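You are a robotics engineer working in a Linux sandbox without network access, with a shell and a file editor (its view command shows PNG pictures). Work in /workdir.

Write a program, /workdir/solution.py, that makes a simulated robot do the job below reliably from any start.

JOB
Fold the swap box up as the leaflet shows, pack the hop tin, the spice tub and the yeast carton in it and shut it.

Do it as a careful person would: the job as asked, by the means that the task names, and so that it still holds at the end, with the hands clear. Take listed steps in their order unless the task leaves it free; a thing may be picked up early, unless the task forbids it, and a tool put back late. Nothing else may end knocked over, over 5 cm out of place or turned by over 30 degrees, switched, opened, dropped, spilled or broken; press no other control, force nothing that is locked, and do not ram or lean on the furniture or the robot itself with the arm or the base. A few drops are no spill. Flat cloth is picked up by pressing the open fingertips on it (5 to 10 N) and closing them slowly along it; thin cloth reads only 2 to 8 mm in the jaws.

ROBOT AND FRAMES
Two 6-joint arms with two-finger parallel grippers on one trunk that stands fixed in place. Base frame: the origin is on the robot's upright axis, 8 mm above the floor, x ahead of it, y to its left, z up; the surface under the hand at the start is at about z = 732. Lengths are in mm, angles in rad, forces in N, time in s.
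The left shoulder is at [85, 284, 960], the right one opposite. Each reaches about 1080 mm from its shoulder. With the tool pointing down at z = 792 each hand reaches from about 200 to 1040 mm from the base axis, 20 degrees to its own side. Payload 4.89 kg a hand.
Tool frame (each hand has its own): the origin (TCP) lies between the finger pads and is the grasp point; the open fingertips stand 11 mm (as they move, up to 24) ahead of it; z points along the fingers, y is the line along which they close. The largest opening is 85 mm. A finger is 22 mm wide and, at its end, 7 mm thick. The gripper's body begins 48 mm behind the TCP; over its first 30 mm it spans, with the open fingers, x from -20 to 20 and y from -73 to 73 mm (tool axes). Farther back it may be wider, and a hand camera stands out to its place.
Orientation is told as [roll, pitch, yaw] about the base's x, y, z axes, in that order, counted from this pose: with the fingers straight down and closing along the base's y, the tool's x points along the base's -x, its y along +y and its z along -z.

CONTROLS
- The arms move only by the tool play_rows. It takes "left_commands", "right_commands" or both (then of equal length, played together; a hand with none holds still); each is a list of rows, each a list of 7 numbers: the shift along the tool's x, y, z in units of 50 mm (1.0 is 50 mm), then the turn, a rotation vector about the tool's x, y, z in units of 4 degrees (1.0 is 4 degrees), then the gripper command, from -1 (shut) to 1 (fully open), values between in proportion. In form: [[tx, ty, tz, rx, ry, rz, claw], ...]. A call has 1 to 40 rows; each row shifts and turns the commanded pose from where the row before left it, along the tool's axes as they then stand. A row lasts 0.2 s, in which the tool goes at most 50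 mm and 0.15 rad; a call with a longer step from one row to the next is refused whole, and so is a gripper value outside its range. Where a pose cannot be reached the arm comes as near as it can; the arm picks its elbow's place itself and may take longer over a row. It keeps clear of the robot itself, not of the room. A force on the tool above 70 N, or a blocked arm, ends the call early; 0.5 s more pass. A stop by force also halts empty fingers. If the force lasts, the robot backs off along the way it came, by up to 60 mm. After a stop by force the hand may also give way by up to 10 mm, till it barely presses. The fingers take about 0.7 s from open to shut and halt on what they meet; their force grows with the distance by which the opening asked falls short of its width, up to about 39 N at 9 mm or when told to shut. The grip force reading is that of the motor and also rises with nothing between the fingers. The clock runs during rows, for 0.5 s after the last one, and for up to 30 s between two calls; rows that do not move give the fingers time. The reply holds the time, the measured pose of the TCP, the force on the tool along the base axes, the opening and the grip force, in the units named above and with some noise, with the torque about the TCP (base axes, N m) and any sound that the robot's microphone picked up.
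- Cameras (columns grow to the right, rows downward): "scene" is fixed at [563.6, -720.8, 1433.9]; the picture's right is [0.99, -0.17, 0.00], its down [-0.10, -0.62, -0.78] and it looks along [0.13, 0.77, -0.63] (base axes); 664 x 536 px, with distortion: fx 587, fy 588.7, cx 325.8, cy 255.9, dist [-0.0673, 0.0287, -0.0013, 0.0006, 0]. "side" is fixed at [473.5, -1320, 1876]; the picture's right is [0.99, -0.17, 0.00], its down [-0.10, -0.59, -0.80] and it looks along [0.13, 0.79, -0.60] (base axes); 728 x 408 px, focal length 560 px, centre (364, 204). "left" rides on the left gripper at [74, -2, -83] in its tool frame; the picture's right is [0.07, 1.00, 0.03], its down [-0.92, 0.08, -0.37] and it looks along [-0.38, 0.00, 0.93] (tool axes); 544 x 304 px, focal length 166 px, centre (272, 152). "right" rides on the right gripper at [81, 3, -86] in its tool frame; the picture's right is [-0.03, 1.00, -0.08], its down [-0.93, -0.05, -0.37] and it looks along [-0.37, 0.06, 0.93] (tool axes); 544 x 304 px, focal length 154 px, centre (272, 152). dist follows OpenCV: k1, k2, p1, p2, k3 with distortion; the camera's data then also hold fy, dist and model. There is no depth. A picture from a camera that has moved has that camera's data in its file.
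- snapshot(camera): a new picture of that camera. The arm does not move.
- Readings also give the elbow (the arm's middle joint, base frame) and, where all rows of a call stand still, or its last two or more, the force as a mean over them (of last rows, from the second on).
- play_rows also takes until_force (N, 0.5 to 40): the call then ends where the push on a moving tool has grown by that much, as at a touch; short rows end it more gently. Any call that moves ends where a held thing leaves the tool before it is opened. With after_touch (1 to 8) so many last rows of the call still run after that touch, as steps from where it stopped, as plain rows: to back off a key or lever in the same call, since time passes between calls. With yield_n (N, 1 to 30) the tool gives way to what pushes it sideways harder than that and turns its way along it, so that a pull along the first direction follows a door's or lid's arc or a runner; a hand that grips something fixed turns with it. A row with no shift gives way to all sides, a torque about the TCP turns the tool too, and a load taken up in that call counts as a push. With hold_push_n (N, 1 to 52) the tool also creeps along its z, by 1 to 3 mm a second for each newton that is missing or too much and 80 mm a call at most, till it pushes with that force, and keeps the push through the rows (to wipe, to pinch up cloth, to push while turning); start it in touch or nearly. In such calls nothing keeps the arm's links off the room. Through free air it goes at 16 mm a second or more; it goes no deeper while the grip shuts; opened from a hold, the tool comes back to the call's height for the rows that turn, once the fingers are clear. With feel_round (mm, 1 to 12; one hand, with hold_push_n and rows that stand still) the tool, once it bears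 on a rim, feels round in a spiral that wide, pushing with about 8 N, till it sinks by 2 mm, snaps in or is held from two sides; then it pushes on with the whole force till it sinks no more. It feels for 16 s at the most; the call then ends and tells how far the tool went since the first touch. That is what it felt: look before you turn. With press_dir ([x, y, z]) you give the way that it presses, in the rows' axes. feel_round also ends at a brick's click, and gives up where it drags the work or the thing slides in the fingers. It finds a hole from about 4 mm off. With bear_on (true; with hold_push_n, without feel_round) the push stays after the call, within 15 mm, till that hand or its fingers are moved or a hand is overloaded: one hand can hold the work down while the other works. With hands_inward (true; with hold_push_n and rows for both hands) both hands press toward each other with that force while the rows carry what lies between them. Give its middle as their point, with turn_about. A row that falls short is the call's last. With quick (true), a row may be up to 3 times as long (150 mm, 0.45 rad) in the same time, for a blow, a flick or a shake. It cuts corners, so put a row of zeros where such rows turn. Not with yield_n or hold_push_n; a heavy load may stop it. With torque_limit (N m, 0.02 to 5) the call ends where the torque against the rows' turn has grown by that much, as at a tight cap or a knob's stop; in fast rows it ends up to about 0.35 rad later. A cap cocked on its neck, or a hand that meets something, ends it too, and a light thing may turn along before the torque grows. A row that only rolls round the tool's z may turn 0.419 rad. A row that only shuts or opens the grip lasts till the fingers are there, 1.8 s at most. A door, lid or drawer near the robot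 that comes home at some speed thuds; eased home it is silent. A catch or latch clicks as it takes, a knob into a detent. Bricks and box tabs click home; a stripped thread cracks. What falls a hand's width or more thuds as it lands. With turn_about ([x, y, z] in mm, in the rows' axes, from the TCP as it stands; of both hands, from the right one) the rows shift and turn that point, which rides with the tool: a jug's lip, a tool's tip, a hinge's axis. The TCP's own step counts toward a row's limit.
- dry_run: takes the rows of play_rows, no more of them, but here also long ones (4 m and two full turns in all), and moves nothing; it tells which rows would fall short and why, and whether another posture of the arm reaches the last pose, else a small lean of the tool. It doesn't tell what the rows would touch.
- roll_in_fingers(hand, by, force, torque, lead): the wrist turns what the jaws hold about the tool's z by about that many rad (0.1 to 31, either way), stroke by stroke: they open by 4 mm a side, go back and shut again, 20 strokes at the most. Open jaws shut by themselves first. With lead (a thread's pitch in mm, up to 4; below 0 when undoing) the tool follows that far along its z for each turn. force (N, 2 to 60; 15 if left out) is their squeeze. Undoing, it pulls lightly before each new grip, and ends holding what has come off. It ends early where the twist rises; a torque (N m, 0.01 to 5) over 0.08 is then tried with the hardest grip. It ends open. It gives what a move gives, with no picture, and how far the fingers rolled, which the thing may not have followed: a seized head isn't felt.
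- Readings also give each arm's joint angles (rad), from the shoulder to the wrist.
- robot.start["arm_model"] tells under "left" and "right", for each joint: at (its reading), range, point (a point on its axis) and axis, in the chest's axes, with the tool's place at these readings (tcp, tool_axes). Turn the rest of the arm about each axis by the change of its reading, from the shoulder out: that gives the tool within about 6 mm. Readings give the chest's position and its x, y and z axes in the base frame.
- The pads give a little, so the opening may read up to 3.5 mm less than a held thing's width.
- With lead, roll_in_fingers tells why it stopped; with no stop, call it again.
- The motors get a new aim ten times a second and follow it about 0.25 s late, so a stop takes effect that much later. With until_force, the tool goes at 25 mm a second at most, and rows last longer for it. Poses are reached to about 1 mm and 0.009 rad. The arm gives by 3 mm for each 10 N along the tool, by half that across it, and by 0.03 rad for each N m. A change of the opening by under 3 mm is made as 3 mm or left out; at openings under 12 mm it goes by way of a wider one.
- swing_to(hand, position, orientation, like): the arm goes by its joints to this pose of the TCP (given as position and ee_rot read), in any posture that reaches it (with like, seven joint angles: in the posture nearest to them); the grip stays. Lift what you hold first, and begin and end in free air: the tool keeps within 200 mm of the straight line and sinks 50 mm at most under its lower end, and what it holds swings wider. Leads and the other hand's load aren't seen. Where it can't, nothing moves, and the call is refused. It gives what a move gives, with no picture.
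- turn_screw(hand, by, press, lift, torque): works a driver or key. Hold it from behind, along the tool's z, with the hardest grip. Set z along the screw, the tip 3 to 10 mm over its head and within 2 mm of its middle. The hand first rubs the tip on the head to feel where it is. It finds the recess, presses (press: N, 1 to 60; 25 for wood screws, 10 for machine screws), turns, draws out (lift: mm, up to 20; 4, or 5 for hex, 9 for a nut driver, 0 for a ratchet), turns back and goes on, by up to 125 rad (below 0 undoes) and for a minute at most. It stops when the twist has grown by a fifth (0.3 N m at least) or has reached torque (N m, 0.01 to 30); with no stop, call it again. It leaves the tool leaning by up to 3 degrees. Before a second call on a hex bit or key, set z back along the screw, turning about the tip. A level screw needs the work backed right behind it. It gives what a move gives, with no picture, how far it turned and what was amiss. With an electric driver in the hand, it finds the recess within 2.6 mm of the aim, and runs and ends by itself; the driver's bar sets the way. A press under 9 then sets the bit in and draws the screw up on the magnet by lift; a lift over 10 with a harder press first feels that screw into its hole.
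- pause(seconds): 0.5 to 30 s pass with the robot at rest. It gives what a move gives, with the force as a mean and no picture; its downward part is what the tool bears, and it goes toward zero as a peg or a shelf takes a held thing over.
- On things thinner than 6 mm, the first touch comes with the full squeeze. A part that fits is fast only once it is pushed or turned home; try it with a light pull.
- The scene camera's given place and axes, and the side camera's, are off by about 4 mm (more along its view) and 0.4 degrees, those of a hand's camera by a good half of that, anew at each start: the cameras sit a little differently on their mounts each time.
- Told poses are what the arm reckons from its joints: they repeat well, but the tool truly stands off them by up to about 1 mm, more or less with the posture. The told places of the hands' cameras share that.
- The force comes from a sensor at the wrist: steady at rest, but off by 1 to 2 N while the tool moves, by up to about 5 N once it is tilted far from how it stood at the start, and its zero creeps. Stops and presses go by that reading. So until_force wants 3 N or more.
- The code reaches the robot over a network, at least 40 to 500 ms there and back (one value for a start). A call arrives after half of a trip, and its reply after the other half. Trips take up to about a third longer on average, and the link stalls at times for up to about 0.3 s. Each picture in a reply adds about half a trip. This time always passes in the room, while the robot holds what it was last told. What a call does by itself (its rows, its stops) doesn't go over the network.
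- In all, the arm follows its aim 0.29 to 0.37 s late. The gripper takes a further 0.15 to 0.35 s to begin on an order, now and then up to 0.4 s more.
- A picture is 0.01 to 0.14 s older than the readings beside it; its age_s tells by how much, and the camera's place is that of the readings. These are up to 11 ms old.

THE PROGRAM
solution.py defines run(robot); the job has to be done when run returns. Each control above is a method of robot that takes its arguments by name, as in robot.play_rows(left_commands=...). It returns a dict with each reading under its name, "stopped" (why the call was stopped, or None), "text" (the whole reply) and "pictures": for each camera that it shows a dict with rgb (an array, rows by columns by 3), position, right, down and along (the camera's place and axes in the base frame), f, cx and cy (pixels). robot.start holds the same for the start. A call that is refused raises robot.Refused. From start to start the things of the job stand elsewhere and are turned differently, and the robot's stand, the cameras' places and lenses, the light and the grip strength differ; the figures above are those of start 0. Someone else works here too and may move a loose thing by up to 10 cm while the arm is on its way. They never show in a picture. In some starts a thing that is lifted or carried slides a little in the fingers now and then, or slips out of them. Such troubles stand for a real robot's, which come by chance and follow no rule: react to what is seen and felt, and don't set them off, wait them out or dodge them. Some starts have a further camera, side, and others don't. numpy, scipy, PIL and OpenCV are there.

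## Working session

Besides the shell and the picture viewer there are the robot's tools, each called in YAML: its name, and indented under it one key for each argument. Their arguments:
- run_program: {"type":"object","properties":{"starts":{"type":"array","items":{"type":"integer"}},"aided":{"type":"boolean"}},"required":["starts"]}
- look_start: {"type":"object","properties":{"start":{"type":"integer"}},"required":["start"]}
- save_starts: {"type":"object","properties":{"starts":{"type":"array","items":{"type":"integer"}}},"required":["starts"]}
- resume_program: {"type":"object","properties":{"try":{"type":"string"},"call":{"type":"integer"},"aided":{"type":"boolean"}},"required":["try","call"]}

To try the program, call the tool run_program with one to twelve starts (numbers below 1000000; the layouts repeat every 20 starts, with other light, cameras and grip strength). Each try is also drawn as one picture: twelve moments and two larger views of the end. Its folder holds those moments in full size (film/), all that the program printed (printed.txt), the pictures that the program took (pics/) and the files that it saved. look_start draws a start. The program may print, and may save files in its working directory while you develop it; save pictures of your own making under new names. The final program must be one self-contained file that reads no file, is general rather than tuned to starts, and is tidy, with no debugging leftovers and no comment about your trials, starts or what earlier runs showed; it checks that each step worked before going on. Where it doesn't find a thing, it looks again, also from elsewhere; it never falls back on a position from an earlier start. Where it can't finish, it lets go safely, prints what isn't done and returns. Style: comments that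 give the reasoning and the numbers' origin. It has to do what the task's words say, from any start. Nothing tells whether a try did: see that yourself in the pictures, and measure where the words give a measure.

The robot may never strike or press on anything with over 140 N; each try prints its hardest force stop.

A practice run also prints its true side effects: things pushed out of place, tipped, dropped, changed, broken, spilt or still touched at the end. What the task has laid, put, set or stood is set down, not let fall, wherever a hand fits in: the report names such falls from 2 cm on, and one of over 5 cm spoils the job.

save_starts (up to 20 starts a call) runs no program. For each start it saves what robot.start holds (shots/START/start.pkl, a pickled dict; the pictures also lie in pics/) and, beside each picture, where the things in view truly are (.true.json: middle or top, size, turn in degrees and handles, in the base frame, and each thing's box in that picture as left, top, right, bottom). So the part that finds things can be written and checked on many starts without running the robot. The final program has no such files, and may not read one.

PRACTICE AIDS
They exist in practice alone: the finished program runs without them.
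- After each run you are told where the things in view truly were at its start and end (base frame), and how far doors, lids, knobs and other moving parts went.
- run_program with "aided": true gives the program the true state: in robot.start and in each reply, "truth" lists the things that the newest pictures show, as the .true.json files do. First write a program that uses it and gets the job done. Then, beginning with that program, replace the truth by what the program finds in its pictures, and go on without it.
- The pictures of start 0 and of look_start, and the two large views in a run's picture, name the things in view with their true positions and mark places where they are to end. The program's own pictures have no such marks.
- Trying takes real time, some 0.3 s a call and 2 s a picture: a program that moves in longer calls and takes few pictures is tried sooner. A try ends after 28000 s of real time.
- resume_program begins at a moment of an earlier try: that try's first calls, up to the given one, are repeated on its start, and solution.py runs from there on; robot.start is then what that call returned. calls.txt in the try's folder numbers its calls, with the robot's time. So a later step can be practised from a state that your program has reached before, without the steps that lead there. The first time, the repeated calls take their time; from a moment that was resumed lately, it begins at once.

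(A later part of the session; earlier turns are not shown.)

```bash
    def survey(self):
        """Find the blank, the items and the free table from above, from more places while something is missing."""
        camera_level = turn(vec(0, np.radians(21), 0)) @ DOWN  # the cameras squint toward the fingers by that much
        self.rig.play({h: [aim._replace(p=vec(*aim.p[:2], 1150), w=0, step=45)] for h, aim in self.rig.aim.items()})
        views, missing = [], ["swap box"]
        for x, y in ((720, 230), (540, 520), (470, 200), (680, 480)):
            self.rig.play({h: [Way(vec(x, y * side, 1150), camera_level, 0, 45)] * 2 for h, side in zip(HANDS, (1, -1))})
            views += self.views()
            if len(views) < 4:
                continue
            box, contrast = find_blank(views, 735)  # the table is at about 732; the fit finds its height
            if contrast < 0.25:
                continue
            learn_colours(views, box)
            self.box, agreeing = fit_box(views, box, calibrate=True)
            if agreeing > 600:
                self.table, self.survey_views = Table(views, self.box), views
                missing = [name for name in ITEMS if name not in self.table.items]
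                if not missing:
                    return
        raise Setback("can't find the " + " or the ".join(missing))
E
cat > new/f_fold.py <<'E'


# ---------------------------------------------------------------- folding

FINGER = 11.0  # half the width of a fingertip
WALL, LID, FLAP, WING = 53.0, 153.2, 45.0, 44.0  # lengths from the crease, as in the die cut
SIGN = {"near": 1, "far": -1, "back": 1, "front": -1}


class Folding(Work):
    """The folds. A crease springs back to about 0.64 (bend - 14 degrees), so walls are bent far past upright."""

    def corner(self, name, d, z, lean=0.0, step=10.0, along=0.0):
        """Shut fingers with their narrow face toward a crease, its lower edge d outside the crease and z above it."""
        out = vec(*PANELS[name].out, 0)
        c, s = cs(lean)
        tip = vec(*PANELS[name].hinge, 0) + vec(0, along, 0) + out * (d + FINGER * c) + UP * (z - FINGER * s)
        return self.box.at(tip, lean * out[1], step=step, roll=90 * out[1])

    def lift_edge(self, h, name, length, top, preload, along=0.0, step=6.0):
        """Raise a flat panel by friction on its edge; it keeps enough of that for a fingertip to get under it."""
        at = partial(self.corner, name, along=along)
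        self.go(h, at(length + 7, 90, step=35), at(length + 7, 4, step=25))
        self.rig.tare(h)
        r = length - preload  # aiming this far inside the edge presses on it with 3 N a millimetre
        self.go(h, at(length + 2, -1.5, step=4), at(length - 1, -3, step=4), at(r, -3, step=4),
                *[at(r * c, (r + 2.5) * s - 1.7, step=step) for c, s in map(cs, np.linspace(0, top, 9))])
        held = self.force(h)[:2] @ PANELS[name].out > 3
        self.go(h, at(length + 6, length * cs(top)[1] - 11), at(length + 6, 2, step=15))
        if not held:
            raise Setback(f"the finger slipped off the {name}")

    def pushing(self, name, length, angle, lean=0.0, along=0.0, step=10.0):
        """The finger against a panel at this angle: the edge rides on its face till upright, then its corner bears."""
        c, s = cs(angle)
        r = length - 13
        d, z = (length * c, max(length * s - 13, 0.5)) if angle < 90 else (r * c, r * s - HALF_CARD * c)
        return self.corner(name, d + HALF_CARD * s, z, lean, step, along)

    def stand_up(self, h, name, length, bend, lift_at, push_at):
        """Lift a side or a wing and crease it so that it stays upright."""
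        if self.box.angles.get(name, 0) < 8:
            self.lift_edge(h, name, length, 40, 8, lift_at)
        else:
            self.go(h, self.corner(name, length + 6, 90, step=35, along=push_at))
        at = partial(self.pushing, name, length, along=push_at)
        self.go(h, self.corner(name, length + 6, 2, step=20, along=push_at), *map(at, np.linspace(0, bend, 22)))
        self.rig.wait(6)  # the crease goes on setting for about that long
        self.go(h, *[at(a, step=15) for a in np.linspace(bend, 60, 8)])
        self.inspect(name)

    def side(self, which):
        front, rear = self.box.hands
        name, s = which + " side", SIGN[which]
        # The holding hand is in line with the push and braced against it, or the blank would turn.
        self.hold(rear, 15, 38, (-9 * s, 0, 50))
        self.go(front, self.box.at((150 * s, -70, 90)))
        self.stand_up(front, name, WALL, 158, 17, -20)
        self.expect(name, 82)

    def ear(self, h, sx, sy):
        """Sweep an ear in with the upright finger, low down so that the side isn't pushed over."""
        def at(angle, clear=0.0, z=18.0, step=12.0):
            c, s = cs(angle)
            along, normal = vec(-sx * s, sy * c, 0), vec(sx * c, sy * s, 0)
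            off = HALF_CARD + clear + FINGER * abs(c) + 9 * abs(s)
            return self.box.at(vec(86.5 * sx, 78 * sy, z) + along * 42 + normal * off, step=step)

        self.go(h, at(0, 38, 90, 35), at(0, 38, step=30))
        self.rig.tare(h)
        self.go(h, *map(at, np.linspace(0, 150, 16)))
        self.rig.wait(4)
        bent = np.linalg.norm(self.force(h)) > 2
        self.go(h, *[at(a, step=20) for a in np.linspace(150, 55, 6)], at(55, z=90, step=30))
        if not bent:
            raise Setback("an ear was not felt")

    def ears(self, end):
        front, rear = self.box.hands
        holder, folder = (rear, front) if end == "front" else (front, rear)
        self.hold(holder, -15 * SIGN[end], -38 * SIGN[end], (0, 0, 30))
        for which in ("far", "near"):
            self.ear(folder, SIGN[which], SIGN[end])
            self.box = self.box.folded({f"{which} {end} ear": 85})
        # Ears that spring back draw the sides outward; those get a nudge upright.
        for which in ("near", "far"):
            at = partial(self.corner, which + " side", along=50 * SIGN[end])
            over = self.box.at((60 * SIGN[which], 110 * SIGN[end], 90), step=40)
            self.go(folder, over, at(25, 90, step=40), at(25, 40, step=30), at(-1, 40), at(25, 40), at(25, 90, step=30), over)
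        self.inspect("near side", "far side")
        for which in ("near", "far"):
            self.expect(which + " side", 82)

    def front_wall(self):
        front, rear = self.box.hands
        at = partial(self.corner, "front wall")
        self.hold(rear, 55, 38, (0, 6, 45))
        if self.box.angles.get("front wall", 0) < 15:
            # Three creases lie in a row here. A small lift about the outer two gives the finger a hold;
            # keeping the edge on a circle round the innermost then bends that one and not the others.
            if self.box.angles.get("wall top", 0) < 12:
                self.lift_edge(front, "wall top", 56.5, 28, 5, step=3)
            self.go(front, at(112, 2, step=25), at(105.5, -1.5, step=6), at(103.5, 12, step=4), at(97, 27, step=4),
                    *[at(*(100 - a / 25) * cs(a), step=7) for a in range(22, 100, 4)],
                    *[at(*(100 - a / 25) * cs(a), step=20) for a in range(90, 30, -10)])
        # Now the finger fits under the wall itself.
        self.go(front, at(120, 50, 0, 20), at(120, 24, 35, 20), at(60, 28, 35), at(28, 38, 25, 6), at(2, 42, 12, 6))
        self.rig.wait(4)
        self.go(front, at(28, 38, 25, 15), at(100, 38, 25, 20))
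        self.box = self.box.folded({"wall top": 12, "inner wall": 11})
        self.inspect("front wall")
        self.expect("front wall", 32)

    def inner_wall(self):
        front, rear = self.box.hands

        def at(y, z, lean, w, step=7.0):
            """The edge of the inner finger's pad at (y, z)."""
            return self.box.at((0, *vec(y, z) - w / 2 * cs(lean)), -lean, w, step)

        def squeeze(way):
            """Card that snaps home counts as having left the jaws and stops both hands; then they go on."""
            holding = self.rig.aim[rear]._replace(step=8)
            for _ in range(4):
                if not self.rig.play({front: [way._replace(step=5)] * 2, rear: [holding]}):
                    break

        self.hold(rear, 55, 38, (0, 0, 40))
        self.go(front, at(-175, 120, 30, 52, 30), at(-172, 75, 30, 52, 20))
        self.rig.tare(front)
        # The inner finger wipes the inner wall over, 45 mm from the wall's top, while the outer one backs the wall.
        self.go(front, at(-120, 90, 30, 52, 10), at(-85, 97, 30, 52), at(-65, 95, 28, 52), at(-49, 85, 25, 52),
                at(-39, 70, 20, 52), at(-36, 53, 12, 52), at(-39, 37, 4, 48))
        # The tabs rub on the floor: leaning inward lifts them over it, and straightening drops them at the slots.
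        for pose in ((-46, 24, -4, 42), (-53, 17, -9, 37), (-59, 14, -12, 32)):
            squeeze(at(*pose))
        for pose in ((-64, 14, -12, 27), (-66, 15, -8, 22), (-69, 16, -4, 17), (-72, 17, 0, 11), (-72, 17, 3, 11)):
            squeeze(at(*pose)._replace(w=0))
        doubled = self.rig.opening(front) < 12  # the finished wall is 10 mm thick
        self.go(front, *[self.box.at((0, -78, 16), w=30)] * 4, self.box.at((0, -78, 90), w=30))
        self.let_go(rear)
        if doubled:
            self.go(front, *[self.box.at((0, -75, 90))] * 4, self.box.at((0, -75, 62)))
            self.rig.tare(front)
            self.go(front, self.box.at((0, -75, 46), step=3))
            self.press(front, (*self.force(front)[:2], 28))  # the tabs click home at about 8 N
            self.box = self.box.folded({"wall top": 92, "inner wall": 88})
        self.inspect("front wall")
        if not doubled or not self.rig.clicks:
            raise Setback("the tabs did not click into their slots")
        self.expect("front wall", 82)

    def hold_lid(self, force):
        front, rear = self.box.hands
        self.both({front: [self.box.at((0, 170, 110), -38, step=40)], rear: [self.shifted(rear, (0, 95, 0))]})
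        self.hold(front, 222, -38, force)

    def wing(self, which):
        rear, name, s = self.box.hands[1], which + " wing", SIGN[which]
        self.hold_lid((-9 * s, 0, 50))
        self.go(rear, self.box.at((140 * s, 305, 90)))
        self.stand_up(rear, name, WING, 164, 0, 25)
        self.expect(name, 87)  # a wing that leans outward would land on the side

    def flap(self):
        """Only up to the right angle: its spring against the front wall is what keeps the lid shut."""
        rear = self.box.hands[1]
        self.hold_lid((0, -9, 50))
        if self.box.angles.get("flap", 0) < 8:
            self.lift_edge(rear, "flap", FLAP, 40, 8)
        self.go(rear, self.corner("flap", FLAP + 6, 2, step=25),
                *[self.pushing("flap", FLAP, a, np.clip(a - 70, 0, 10)) for a in np.linspace(0, 90, 14)],
                self.corner("flap", FLAP + 5, 30, 10))
        self.inspect("flap")
        self.expect("flap", 30)

    def back_wall(self):
        """Raise lid and back wall as one by a finger under the flap; the crease at the floor takes the most."""
        front, rear = self.box.hands

        def at(angle, step=10.0):
            end = (WALL + LID) * cs(angle) + (FLAP - 14) * cs(angle + 50) + HALF_CARD * cs(angle - 40)
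            return self.corner("back wall", *end, 32 - angle / 6, step)

        start = self.box.angles.get("back wall", 0)
        self.hold(front, 0, -12, (0, 0, 35))
        self.go(rear, self.corner("flap", FLAP + 5, self.tip(rear)[2], 32, 30), self.corner("flap", FLAP + 5, 15, 32, 25),
                *map(at, np.linspace(start - 2, 94, 14)))
        self.rig.wait(3)
        self.go(rear, *[at(a, 25) for a in range(85, 30, -10)], self.corner("back wall", 235, 130, 25, 25))
        self.box = self.box.folded({"back wall": 40, "lid": 5})
        self.inspect("back wall")
        self.expect("back wall", 22)

    def lid(self):
        front, rear = self.box.hands
        hinge, span = vec(81.5, WALL), 70.0

        def raising(angle):
            return self.corner("back wall", *(WALL + LID - 14) * cs(angle) + HALF_CARD * cs(angle - 90), 30 - angle / 7, 14)

        def on_lid(angle, r):
            return hinge + r * cs(90 + angle) + HALF_CARD * cs(angle)

        def astride(angle):
            """One fingertip behind the back wall, 9 mm under its top, and the other on the lid at this angle."""
            behind = hinge + (HALF_CARD, -9)
            lean = 90 - angle + np.degrees(np.arcsin((HALF_CARD - (behind - hinge) @ cs(angle)) / span))
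            return self.box.at((0, *behind + span / 2 * cs(180 - lean)), lean, span, 4)

        def at_front(y, z, lean=0.0, step=5.0):
            return self.corner("front wall", -81.5 - y, z, lean, step)

        # The front hand pins the box by its wall, leaning out of the flap's way.
        self.go(front, at_front(-64, 110, 50, 30), at_front(-64, 78, 50, 20))
        self.rig.tare(front)
        self.go(front, at_front(-64, 64, 50, 4))
        self.press(front, (0, 0, 25))
        start = self.box.angles["back wall"] - 6
        outside = raising(start)._replace(step=30)
        outside = outside._replace(p=outside.p + self.box.axes @ vec(0, 45, 0))
        self.go(rear, outside._replace(p=vec(*outside.p[:2], self.rig.aim[rear].p[2])), outside,
                *map(raising, np.linspace(start, 90, 8)),
                *[self.corner("back wall", *on_lid(a, r) - (hinge[0], 0), lean)
                  for a, r, lean in ((12, 135, 18), (22, 115, 25), (32, 90, 35), (45, 79, 45))])
        self.go(rear, self.box.at((0, *on_lid(45, 68)), 45), *[self.box.at((0, *on_lid(45, 68)), 45, span)] * 4,
                self.box.at((0, *on_lid(45, 27)), 45, span, 8), *map(astride, (45, 50, 55, 60)))
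        # It then pushes the flap in by its edge, against the finger behind the box, till it hangs inside the wall.
        edge = [hinge + LID * cs(90 + 64) + FLAP * cs(90 + 64 + a) for a in range(40, 101, 10)]
        self.go(front, *self.lifted(front, self.rig.tip(front)[2] + 5), at_front(-118, 78, 50, 15), at_front(-112, 91, 0, 15))
        self.rig.tare(front)
        self.go(rear, astride(64))
        self.go(front, *[at_front(y - 0.5, z - 18) for y, z in edge])
        if self.force(front)[1] > -2:
            raise Setback("the flap was not felt")
        self.go(rear, *map(astride, range(66, 87, 2)))
        self.go(front, at_front(-95, 62))
        self.go(rear, *map(astride, range(88, 95, 2)))
        self.go(rear, self.shifted(rear, (0, 5, 3), 3))
        self.box = self.box.folded({"back wall": 88, "lid": 92, "flap": 88})
        self.inspect("lid")
        self.expect("lid", 85)
E
cat > new/g_pack.py <<'E'


# ---------------------------------------------------------------- making room and packing

GRIP_HEIGHT = 10.0  # fingertips above what the item stands on: they take its upper half
LOOK_HEIGHT = 48.0


def hand_spheres(w):
    """The hand as spheres (toward the camera, along the jaws, above the fingertips, radius)."""
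    jaws = [(0, side * y, z, r) for side in (1, -1)
            for y, z, r in ((w / 2 + 3, 8, 12), (w / 2 + 5, 28, 12), (w / 2 + 18, 55, 20), (52, 82, 22))]
    return np.array(jaws + [(0, 0, z, 42) for z in (120, 160, 200)] + [(-40, 0, 118, 22), (80, 0, 116, 28)], float)


class Job(Folding):
    """Clearing the place to fold in, and handling the items."""

    def __init__(self, robot):
        super().__init__(robot)
        self.packed = {}  # name: width, as the jaws read it

    def grip_yaw(self, h, name):
        """The hand's yaw with the most room round the item; the carton is taken across its width."""
        item = self.table.items[name]
        others = [item_outline(np.r_[o.xy, 2 * item_radius(n, o)], self.table.z) for n, o in self.table.items.items() if n != name]
        things = np.concatenate([self.box.rims()[0], *others])
        spheres = hand_spheres(item.width + 22)

        def merit(yaw):
            centres = vec(*item.xy, self.table.z + GRIP_HEIGHT) + spheres[:, :3] @ yawed(yaw + 180).T
            gaps = np.minimum(np.linalg.norm(centres[:, None] - things, axis=-1).min(1), lookup(self.table.tall, centres[:, :2]) - 10)
            return min((gaps - spheres[:, 3]).min(), 20) - 0.02 * abs(yaw)

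        bearing = angle_of(item.xy - SHOULDER[h])
        yaws = range(-135, 136, 15) if item.yaw is None else (wrap(item.yaw), wrap(item.yaw + 180))
        return max((yaw for yaw in yaws if abs(yaw - bearing) < 150), key=merit)  # the wrist rolls 175 either way

    def spot(self, h, name, within):
        """The item as this hand's camera sees it within some distance of its last place, or None."""
        view, last = self.views([h])[0], self.table.items[name]
        region = (np.linalg.norm(GRID - last.xy, axis=-1) < within) & (self.table.edge > 0) & (self.table.tall > 5)
        seen = self.table.sightings(view, name, region)
        if not seen:  # glare can hide the colour, but not the shape
            seen = [fit_item(view, view.bare(), name, last.xy, self.table.z)]
        item, share = max(seen, key=lambda s: s[1])
        return item if share > 0.5 else None

    def search(self, h, name):
        """Look for a lost item from high up, from several places."""
        last = self.table.items[name].xy
        for shift, within in (((0, 0), 160), ((-60, 120), 250), ((60, -120), 400), ((-150, 0), 1500)):
            reach = last + shift - SHOULDER[h]
            distance = np.linalg.norm(reach)
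            self.travel(h, SHOULDER[h] + reach * np.clip(distance, 330, 760) / distance, TALL, 0, 85)
            item = self.spot(h, name, within)
            if item:
                return item
        raise Setback(f"can't find the {name}")

    def hover(self, h, name):
        """Get close over the item. It may be moved meanwhile, so two looks in a row have to find it there."""
        still, yaw = 0, None
        for _ in range(10):
            item = self.table.items[name]
            if not still:
                yaw = self.grip_yaw(h, name)
                self.travel(h, item.xy, LOOK_HEIGHT, yaw, 85)
                self.rig.tare(h)
            self.rig.wait(0.8)
            seen = self.spot(h, name, 130)
            same = seen and np.linalg.norm(seen.xy - item.xy) < (2 if still else 8)
            still = still + 1 if same else 0
            self.table.items[name] = seen or self.search(h, name)
            if still == 2:
                return yaw if seen.yaw is None else yaw + wrap(seen.yaw - yaw, 180)
        raise Setback(f"the {name} does not keep still")

    def holding(self, h):
        return self.rig.opening(h) > self.rig.aim[h].w + 0.7 and self.rig.last[h + "_grip_force"] > 6

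    def pick(self, name):
        """Take the item up with the nearer hand, which is returned."""
        h, other = sorted(HANDS, key=lambda hand: np.linalg.norm(self.table.items[name].xy - SHOULDER[hand]))
        self.park(other)
        yaw = self.hover(h, name)
        item = self.table.items[name]
        at = partial(self.upright, item.xy, yaw=yaw)
        wide = min(item.width + 22, 85)
        self.go(h, *[at(ITEM_HEIGHT + 10, w=wide, step=10)] * 3)
        if self.rig.play({h: [at(GRIP_HEIGHT + 2, w=wide, step=5)]}, until_force=6):
            raise Setback(f"the fingers came down on the {name}")
        # The jaws close in steps and stop at the first firm hold, which spares the carton.
        for w in np.arange(item.width + 1, item.width - 13, -3.2):
            self.go(h, *[at(GRIP_HEIGHT, w=w, step=5)] * 3)
            if self.holding(h):
                self.go(h, at(GRIP_HEIGHT + 30, w=w, step=8))
                break
        if not self.holding(h):
            raise Setback(f"the {name} is not in the fingers")
        return h

    def set_down(self, h, name, xy, yaw, floor):
        """Carry the item to xy and lower it till it stands on what lies `floor` above the table."""
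        w = self.rig.aim[h].w
        try:
            self.travel(h, xy, floor + GRIP_HEIGHT + 30, yaw, w, 25)
            if not self.holding(h):
                raise Setback(f"the {name} slipped out of the fingers")
        finally:
            self.table.items[name] = self.table.items[name]._replace(xy=self.rig.tip(h)[:2])
        self.rig.play({h: [self.upright(xy, floor + GRIP_HEIGHT - 5, yaw, w, 4)]}, until_force=4)
        width = self.rig.opening(h)
        self.go(h, *[self.rig.aim[h]._replace(w=width + 8)] * 3)
        self.let_go(h, height=80)
        item = self.table.items[name]
        self.table.items[name] = Item(vec(*xy), None if item.yaw is None else yaw, item.width)
        return width

    def set_aside(self, name, taken):
        """Move an item to the nearest free place that is off the points taken and in easy reach."""
        h = self.pick(name)
        places = GRID[::3, ::3].reshape(-1, 2)
        reach = np.linalg.norm(places - SHOULDER[h], axis=1)
        places = places[(lookup(self.table.edge, places) > 60) & (reach > 350) & (reach < 760)]
        room = [np.linalg.norm(places[:, None] - taken[::3], axis=-1).min(1) - 95, lookup(self.table.tall, places) - 115]
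        room += [np.linalg.norm(places - o.xy, axis=1) - 110 for n, o in self.table.items.items() if n != name]
        cost = 20 * np.maximum(-np.min(room, 0), 0) + np.linalg.norm(places - self.table.items[name].xy, axis=1)
        self.table.items[name] = self.table.items[name]._replace(xy=places[cost.argmin()])
        self.set_down(h, name, places[cost.argmin()], self.grip_yaw(h, name), 0)

    def pins(self, box, z, step=30.0):
        """Waypoints for a fingertip near each end of the flat blank."""
        return {h: [box.at((40, y, z), step=step)] for h, y in zip(self.box.hands, (-60, 250))}

    def over_blank(self):
        """Both hands low over the flat blank, once it is seen to lie where it was."""
        for _ in range(4):
            for h, (way,) in self.pins(self.box, 0).items():
                self.travel(h, way.p[:2], 110, angle_of(-way.R[:, 0]), 0)
            views = self.views()
            box, agreeing = fit_box(views, self.box)
            if agreeing < 300:
                box, agreeing = fit_box(views, find_blank(views, self.box.centre[2])[0])
            moved = np.linalg.norm(box.centre - self.box.centre)
            if agreeing >= 300:
                self.box = box
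                if moved < 10:
                    return
        raise Setback("can't find the blank")

    def touch_blank(self):
        """Press on the blank with both hands. Their height then gives the table's better than the cameras do."""
        self.both(self.pins(self.box, 18))
        for h in HANDS:
            self.rig.tare(h)
        for h in HANDS:
            if not self.rig.play({h: self.pins(self.box, -15, 4)[h]}, until_force=5):
                raise Setback("the blank was not felt")
        self.both({h: [self.shifted(h, (0, 0, -6), 3)] for h in HANDS})
        z = np.mean([self.rig.tip(h)[2] for h in HANDS]) - HALF_CARD
        self.box, self.table.z = Box((*self.box.centre[:2], z), self.box.yaw), z - HALF_CARD

    def make_room(self):
        """Slide the blank to where both hands can work round it; rubber on card grips better than card on table."""
        for _ in range(len(ITEMS) + 2):
            goal, in_the_way, taken = choose_place(self.table, self.box)
            self.over_blank()
            self.touch_blank()
            if not in_the_way:
                break
            self.let_go(*HANDS)
            for name in in_the_way:
                self.set_aside(name, taken)
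        goal = Box((*goal.centre[:2], self.box.centre[2]), goal.yaw)
        farthest = np.linalg.norm(spots(goal, BLANK_RIM) - spots(self.box, BLANK_RIM), axis=1).max()
        slide = [self.pins(between(self.box, goal, t), HALF_CARD - 6) for t in np.linspace(0, 1, int(farthest / 10) + 2)]
        self.both({h: [pins[h][0] for pins in slide] for h in HANDS})
        self.box = goal
        # Seen with the wrists at three rolls, the blank's place and the cameras' errors can be told apart.
        views = [v for roll in (-90, 0, 90) for v in self.look_down(roll)]
        box, agreeing = fit_box(views, self.box, (15, 8, 3, 2), calibrate=True)
        if agreeing < 1000 or np.linalg.norm(spots(box, BLANK_RIM) - spots(goal, BLANK_RIM), axis=1).max() > 20:
            raise Setback("the blank did not follow the fingers")
        self.box = Box((*box.centre[:2], self.box.centre[2]), box.yaw)

    def pack(self, name):
        """The round ones side by side at the front and the carton behind them, all clear of wings and flap.

        The jaws close along the box. At y = -11 a finger's knuckle just clears the front wall; for the carton
        one finger goes between the round ones and the other between the back ears.
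        """
        h = self.pick(name)
        if name == "yeast carton":
            place = (0, -11 + (max(self.packed.values()) + self.rig.opening(h)) / 2 + 7, 0)
        else:
            place = (40 if self.packed else -40, -11, 0)
        yaw = angle_of(-self.box.axes[:, 0])
        self.packed[name] = self.set_down(h, name, self.box.to_base(place)[:2], yaw, 2 * HALF_CARD)
        del self.table.items[name]
        self.views([h])

    def shut(self):
        self.inspect("back wall")
        self.lid()

    def steps(self):
        return [("find the box and the items", self.survey),
                ("make room round the blank", self.make_room),
                *[(f"fold up the {which} side", partial(self.side, which)) for which in ("near", "far")],
                *[(f"fold in the {end} ears", partial(self.ears, end)) for end in ("front", "back")],
                ("fold up the front wall", self.front_wall),
                ("roll the inner wall over", self.inner_wall),
                *[(f"fold up the {which} wing", partial(self.wing, which)) for which in ("near", "far")],
                ("fold up the flap", self.flap),
                ("fold up the back wall", self.back_wall),
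                *[(f"pack the {name}", partial(self.pack, name)) for name in ITEMS],
                ("shut the lid", self.shut)]

    def back_off(self):
        if self.box:
            self.rig.play({h: self.lifted(h, self.box.centre[2] + 110) for h in HANDS})


def run(robot):
    job = Job(robot)
    steps = job.steps()
    for i, (text, step) in enumerate(steps):
        for _ in range(3):
            try:
                step()
                break
            except Setback as why:
                print(f"{text}: {why}")
                job.back_off()
        else:
            print("Not done:", ", ".join(text for text, _ in steps[i:]))
            return
    print("The box is folded, packed and shut.")
E
cat > new/y_dev.py <<'E'


# ======================================================== DEV ONLY
import builtins, sys, pickle, traceback, time
np.set_printoptions(precision=1, suppress=True, linewidth=200)
def print(*a):
    with open('log.txt', 'a') as f: builtins.print(*a, file=f)
TRUTH = {}; SHOWN = {}; JOB = []; SHOTS = []
class Spy:
    def __init__(s, robot): s.r = robot; s.start = robot.start; s.Refused = robot.Refused; s.n = 0; s.note(robot.start)
    def note(s, rep):
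        tr = rep.get('truth') or []
        if isinstance(tr, dict): tr = tr.get('things', [])
        for t in tr: TRUTH[t['name']] = t
    def __getattr__(s, name):
        def f(**kw):
            rep = getattr(s.r, name)(**kw); s.note(rep); s.n += 1
            if name == 'snapshot':
                SHOTS.append(dict(n=s.n, cam=kw['camera'], pic=rep['pictures'][kw['camera']], truth=dict(TRUTH), where=where(), state=state()))
            if name in ('play_rows', 'pause'):
                for l in rep['text'].split('\n'):
                    if l and not l.startswith(('left_', 'right_', 'chest', 'time')) and 'mean' not in l and 'joints allow' not in l: print('   >>', l[:150])
                JOB[0].rig.last = rep
                log([k[:-9] for k in kw if k.endswith('_commands')] or s.hands); s.hands = [k[:-9] for k in kw if k.endswith('_commands')] or s.hands
            return rep
        return f
Spy.hands = []
def where():
    f = sys._getframe(); out = []
    while f:
        if f.f_code.co_filename == where.__code__.co_filename and f.f_code.co_name not in ('where', 'log', 'f', 'play', 'both', 'go', 'run', 'wait', 'views', 'wrapped', '<listcomp>', 'dev_inspect'): out.append(f.f_code.co_name)
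        f = f.f_back
    return '/'.join(out[::-1])
def state():
    j = JOB[0]
    return dict(box=j.box and (j.box.centre.tolist(), float(j.box.yaw), {k: float(v) for k, v in j.box.angles.items()}),
                cams={h: [None if x is None else np.asarray(x, float).tolist() for x in (c.error, c.table, c.card)] for h, c in j.cameras.items()},
                items=j.table and {n: (np.asarray(i.xy).tolist(), None if i.yaw is None else float(i.yaw), float(i.width)) for n, i in j.table.items.items()}, packed=dict(j.packed))
def true_angles():
    j = JOB[0]; b = TRUTH.get('swap box'); out = {}
    near = 'left' if j.box.mirrored else 'right'
    for n, t in TRUTH.items():
        if 'now' in t and n.startswith('swap'):
            w = n[9:].replace('lid ', '').split()
            if w[0] in ('left', 'right'): w[0] = 'near' if w[0] == near else 'far'
            out[' '.join(w)] = t['now']
    return out
def box_err():
    j = JOB[0]; b = TRUTH.get('swap box')
    return np.r_[j.box.from_base(vec(*b['centre'])), wrap(b['yaw'] - j.box.yaw)] if b else np.zeros(4)
short_ = lambda n: ''.join(w[0] for w in n.split()) + ('g' if 'wing' in n else '')
def log(hands):
    j = JOB[0]; out = []
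    if j.box:
        for h in hands:
            w = j.rig.opening(h)
            out += ['FK'[j.box.hands.index(h)], j.tip(h), j.force(h)] + (['w%.1f/%.0f' % (w, j.rig.last[h + '_grip_force'])] if w > 1 else [])
        for n, a in sorted(true_angles().items()):
            if abs(a - SHOWN.get(n, 0)) >= 1.5: SHOWN[n] = a; out.append('%s=%.0f' % (short_(n), a))
        e = box_err()
        if np.abs(e[:3]).max() > 1.9 or abs(e[3]) > 0.9: out.append('BOX %s' % e)
    print('#%d %.0fs' % (j.rig.robot.n, j.rig.last['time_s']), where(), *out)
_inspect, _fit = Job.inspect, fit_box
def fit_box(*a, **k):
    r = _fit(*a, **k); SHOWN['agree'] = r[1]; return r
def dev_inspect(self, *names, **k):
    try: return _inspect(self, *names, **k)
    finally:
        T = true_angles()
        print('  SEEN', SHOWN.get('agree'), box_err(), *['%s %.0f/%.0f' % (short_(n), a, T.get(n, -1)) for n, a in self.box.angles.items() if n in names or (T and abs(a - T.get(n, a)) > 4)])
Job.inspect = dev_inspect
_steps, _init, _run = Job.steps, Job.__init__, run
def init(self, robot): JOB.append(self); _init(self, robot)
FIRST, LAST, STATE = 0, 99, None
def steps(self):
    def wrap_(i, text, step):
        def wrapped():
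            print('== %d %s #%d t=%.0f' % (i, text, self.rig.robot.n, self.rig.last['time_s']))
            with open('states.txt', 'a') as f: f.write(repr((i, self.rig.robot.n, state())) + '\n')
            if self.table: pickle.dump((self.table.z, self.table.edge > 0, self.table.tall < 0), open('table.pkl', 'wb'))
            try: step()
            except Setback as e: print('!! SETBACK', e); raise
        return text, wrapped
    if STATE:
        import zlib, base64
        self.box = Box(*STATE['box']); self.packed = STATE['packed']
        for h, c in self.cameras.items(): c.error, c.table, c.card = map(np.array, STATE['cams'][h])
        self.table = Table.__new__(Table); z, top, tall = pickle.loads(zlib.decompress(base64.b64decode(TABLE)))
        self.table.z, self.table.edge, self.table.tall = z, clearance(~top), clearance(tall)
        self.table.items = {n: Item(vec(*i[0]), *i[1:]) for n, i in STATE['items'].items()}
    return [wrap_(i, *s) for i, s in enumerate(_steps(self))][FIRST:LAST]
Job.steps, Job.__init__ = steps, init
def run(robot):
    t0 = time.time()
    try: _run(Spy(robot))
    except Exception: print('!! CRASH', traceback.format_exc())
    j = JOB[0]
    if TRUTH and j.box:
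        j.rig.robot.snapshot(camera='scene'); b = TRUTH['swap box']; B = Box(b['centre'], b['yaw'])
        print('END t=%.0f real=%.0f' % (j.rig.last['time_s'], time.time() - t0), *['%s=%.0f' % (short_(n), a) for n, a in sorted(true_angles().items())],
              *['%s %s t%s' % (n[:3], B.from_base(vec(*TRUTH[n]['centre'])).round(), TRUTH[n]['tilt']) for n in ITEMS if n in TRUTH])
    else: print('END t=%.0f real=%.0f' % (j.rig.last['time_s'], time.time() - t0))
    pickle.dump(SHOTS, open('shots.pkl', 'wb'))
E
cat > mk.sh <<'E'
#!/bin/bash
# usage: mk.sh ['python settings']  (dev build);  mk.sh final
if [ "$1" = final ]; then cat new/[a-x]_*.py > solution.py; else cat new/[a-y]_*.py > solution.py; echo "$1" >> solution.py; fi; python3 -m py_compile solution.py
E
cat > rs.py <<'E'
# usage: rs.py RUN STEP [LAST] -> dev build that resumes at that step; prints the call number
import sys,glob,zlib,base64,subprocess,numpy as np
d=glob.glob('/workdir/runs/%s*'%sys.argv[1])[0]; k=int(sys.argv[2])
i,n,st=[x for x in map(eval,open(d+'/states.txt')) if x[0]==k][0]
T=base64.b64encode(zlib.compress(open(d+'/table.pkl','rb').read(),9)).decode()
subprocess.run(['./mk.sh','FIRST=%d; LAST=%s; STATE=%r; TABLE=%r'%(k,sys.argv[3] if len(sys.argv)>3 else 99,st,T)])
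print(d,'call',n)
E
./mk.sh && df -h /workdir | tail -1 && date
```

```text
/dev/vda        252G  2.2G   80G   3% /
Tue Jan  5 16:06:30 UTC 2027
```

run_program:
  starts: [43,42]
  aided: true

```text
start 43: the program ran to its end; ended at 242 s after 101 calls; force stops 0; side effects: none; picture: runs/042_start43/film.png
truly, at the start (base frame, mm): swap box middle [568.0, 27.0, 751.0], turned -160.0 degrees; hop tin middle [486.0, 364.0, 760.0], turned 44.0 degrees; swap box inside top [568.0, 26.0, 753.0], turned -160.0 degrees; spice tub middle [503.0, -379.0, 760.0], turned 165.0 degrees; yeast carton middle [632.0, 408.0, 760.0], turned -14.0 degrees; swap box right lid wing middle [546.0, -210.0, 751.0], turned to 0.0 degrees (shut 90.0, open 0.0); swap box lid middle [641.0, -171.0, 751.0], turned to 0.0 degrees (shut 90.0, open 0.0); swap box right back ear middle [499.0, -113.0, 751.0], turned to 0.0 degrees (shut 90.0, open 0.0); swap box lid flap middle [675.0, -263.0, 751.0], turned to 0.0 degrees (shut 90.0, open 0.0); swap box back wall middle [605.0, -74.0, 751.0], turned to -0.0 degrees (shut 90.0, open 0.0); swap box left lid wing middle [738.0, -138.0, 751.0], turned to 0.0 degrees (shut 90.0, open 0.0); swap box inner wall middle [510.0, 184.0, 751.0], turned to -0.0 degrees (shut 90.0, open 0.0); swap box left back ear middle [711.0, -34.0, 751.0], turned to 0.0 degrees (shut 90.0, open 0.0); marmalade jar middle [678.0, 524.0, 804.0], turned -156.0 degrees; swap box right side middle [462.0, -12.0, 751.0], turned to -0.0 degrees (shut 90.0, open 0.0); swap box wall top middle [520.0, 157.0, 751.0], turned to -0.0 degrees (shut 90.0, open 0.0)
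truly, at the end (base frame, mm): swap box middle [581.0, 67.0, 751.0], turned -175.0 degrees; hop tin middle [486.0, 364.0, 760.0], turned 44.0 degrees; swap box inside top [581.0, 66.0, 753.0], turned -175.0 degrees; spice tub middle [503.0, -379.0, 760.0], turned 165.0 degrees; yeast carton middle [632.0, 408.0, 760.0], turned -14.0 degrees; swap box left front ear middle [635.0, 153.0, 782.0], turned to 85.0 degrees (shut 90.0, open 0.0); swap box right side middle [495.0, 60.0, 778.0], turned to 89.7 degrees (shut 90.0, open 0.0); swap box left side middle [671.0, 76.0, 778.0], turned to 81.8 degrees (shut 90.0, open 0.0); swap box front wall middle [571.0, 175.0, 751.0], turned to 0.0 degrees (shut 90.0, open 0.0); swap box wall top middle [568.0, 205.0, 751.0], turned to 0.0 degrees (shut 90.0, open 0.0); swap box back wall middle [591.0, -40.0, 751.0], turned to -0.0 degrees (shut 90.0, open 0.0); swap box inner wall middle [566.0, 234.0, 751.0], turned to -0.0 degrees (shut 90.0, open 0.0); swap box right back ear middle [490.0, -45.0, 778.0], turned to -27.6 degrees (shut 90.0, open 0.0); swap box left back ear middle [689.0, -29.0, 776.0], turned to -18.1 degrees (shut 90.0, open 0.0); swap box right front ear middle [472.0, 162.0, 778.0], turned to -27.6 degrees (shut 90.0, open 0.0); swap box lid middle [600.0, -143.0, 751.0], turned to -0.0 degrees (shut 90.0, open 0.0)
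truly, parts that move: swap box right lid wing turns from 90 (shut) to 0 (open) degrees: 0 at the start, 0 to 0.1 on the way, 0.1 at the end; swap box lid turns from 90 (shut) to 0 (open) degrees: 0 at the start, 0 to 0 on the way, -0 at the end; swap box right back ear turns from 90 (shut) to 0 (open) degrees: 0 at the start, -54 to 0 on the way, -27.6 at the end; swap box lid flap turns from 90 (shut) to 0 (open) degrees: 0 at the start, 0 to 0 on the way, 0 at the end; swap box back wall turns from 90 (shut) to 0 (open) degrees: -0 at the start, -0 to -0 on the way, -0 at the end; swap box left lid wing turns from 90 (shut) to 0 (open) degrees: 0 at the start, 0 to 0.1 on the way, 0.1 at the end; swap box inner wall turns from 90 (shut) to 0 (open) degrees: -0 at the start, -0 to -0 on the way, -0 at the end; swap box left back ear turns from 90 (shut) to 0 (open) degrees: 0 at the start, -39.7 to 0 on the way, -18.1 at the end

start 42: the program ran to its end; ended at 294 s after 139 calls; force stops 0; side effects: none; picture: runs/042_start42/film.png
truly, at the start (base frame, mm): swap box middle [561.0, -7.0, 738.0], turned -27.0 degrees; hop tin middle [473.0, 452.0, 747.0], turned 119.0 degrees; swap box inside top [562.0, -5.0, 739.0], turned -27.0 degrees; spice tub middle [681.0, -217.0, 747.0], turned 115.0 degrees; yeast carton middle [425.0, 267.0, 747.0], turned -53.0 degrees; marmalade jar middle [621.0, 602.0, 790.0], turned 113.0 degrees; swap box front wall middle [512.0, -103.0, 738.0], turned to -0.0 degrees (shut 90.0, open 0.0); swap box wall top middle [498.0, -129.0, 738.0], turned to -0.0 degrees (shut 90.0, open 0.0); swap box lid flap middle [703.0, 269.0, 738.0], turned to 0.0 degrees (shut 90.0, open 0.0); swap box right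 front ear middle [613.0, -154.0, 738.0], turned to -0.0 degrees (shut 90.0, open 0.0); swap box inner wall middle [485.0, -156.0, 738.0], turned to -0.0 degrees (shut 90.0, open 0.0); swap box left lid wing middle [568.0, 231.0, 738.0], turned to 0.0 degrees (shut 90.0, open 0.0); swap box right side middle [662.0, -58.0, 738.0], turned to -0.0 degrees (shut 90.0, open 0.0); swap box left front ear middle [412.0, -51.0, 738.0], turned to -0.0 degrees (shut 90.0, open 0.0); swap box lid middle [658.0, 181.0, 738.0], turned to 0.0 degrees (shut 90.0, open 0.0); swap box left side middle [461.0, 45.0, 738.0], turned to -0.0 degrees (shut 90.0, open 0.0)
truly, at the end (base frame, mm): swap box middle [598.0, -114.0, 738.0], turned -2.0 degrees; hop tin middle [473.0, 452.0, 747.0], turned 119.0 degrees; swap box inside top [598.0, -113.0, 740.0], turned -2.0 degrees; spice tub middle [774.0, -349.0, 747.0], turned 115.0 degrees; yeast carton middle [425.0, 267.0, 747.0], turned -53.0 degrees; swap box right front ear middle [656.0, -197.0, 768.0], turned to 85.3 degrees (shut 90.0, open 0.0); swap box left side middle [512.0, -111.0, 765.0], turned to 90.1 degrees (shut 90.0, open 0.0); swap box right side middle [688.0, -118.0, 764.0], turned to 81.9 degrees (shut 90.0, open 0.0); swap box front wall middle [594.0, -223.0, 738.0], turned to 0.0 degrees (shut 90.0, open 0.0); swap box wall top middle [593.0, -252.0, 738.0], turned to 0.0 degrees (shut 90.0, open 0.0); swap box back wall middle [602.0, -6.0, 738.0], turned to 0.0 degrees (shut 90.0, open 0.0); swap box inner wall middle [592.0, -282.0, 738.0], turned to -0.0 degrees (shut 90.0, open 0.0); swap box left back ear middle [501.0, -7.0, 765.0], turned to -29.5 degrees (shut 90.0, open 0.0); swap box right back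 ear middle [703.0, -13.0, 763.0], turned to -21.2 degrees (shut 90.0, open 0.0); swap box left front ear middle [493.0, -214.0, 765.0], turned to -29.6 degrees (shut 90.0, open 0.0); swap box lid middle [606.0, 97.0, 738.0], turned to -0.0 degrees (shut 90.0, open 0.0)
truly, parts that move: swap box front wall turns from 90 (shut) to 0 (open) degrees: -0 at the start, -0 to -0 on the way, 0 at the end; swap box wall top turns from 90 (shut) to 0 (open) degrees: -0 at the start, -0 to -0 on the way, 0 at the end; swap box lid flap turns from 90 (shut) to 0 (open) degrees: 0 at the start, 0 to 0 on the way, 0 at the end; swap box right front ear turns from 90 (shut) to 0 (open) degrees: -0 at the start, -45.9 to 145.6 on the way, 85.3 at the end; swap box inner wall turns from 90 (shut) to 0 (open) degrees: -0 at the start, -0 to -0 on the way, -0 at the end; swap box left lid wing turns from 90 (shut) to 0 (open) degrees: 0 at the start, 0 to 0.1 on the way, 0.1 at the end; swap box right side turns from 90 (shut) to 0 (open) degrees: -0 at the start, -0 to 151.3 on the way, 81.9 at the end; swap box left front ear turns from 90 (shut) to 0 (open) degrees: -0 at the start, -57.3 to -0 on the way, -29.6 at the end
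```

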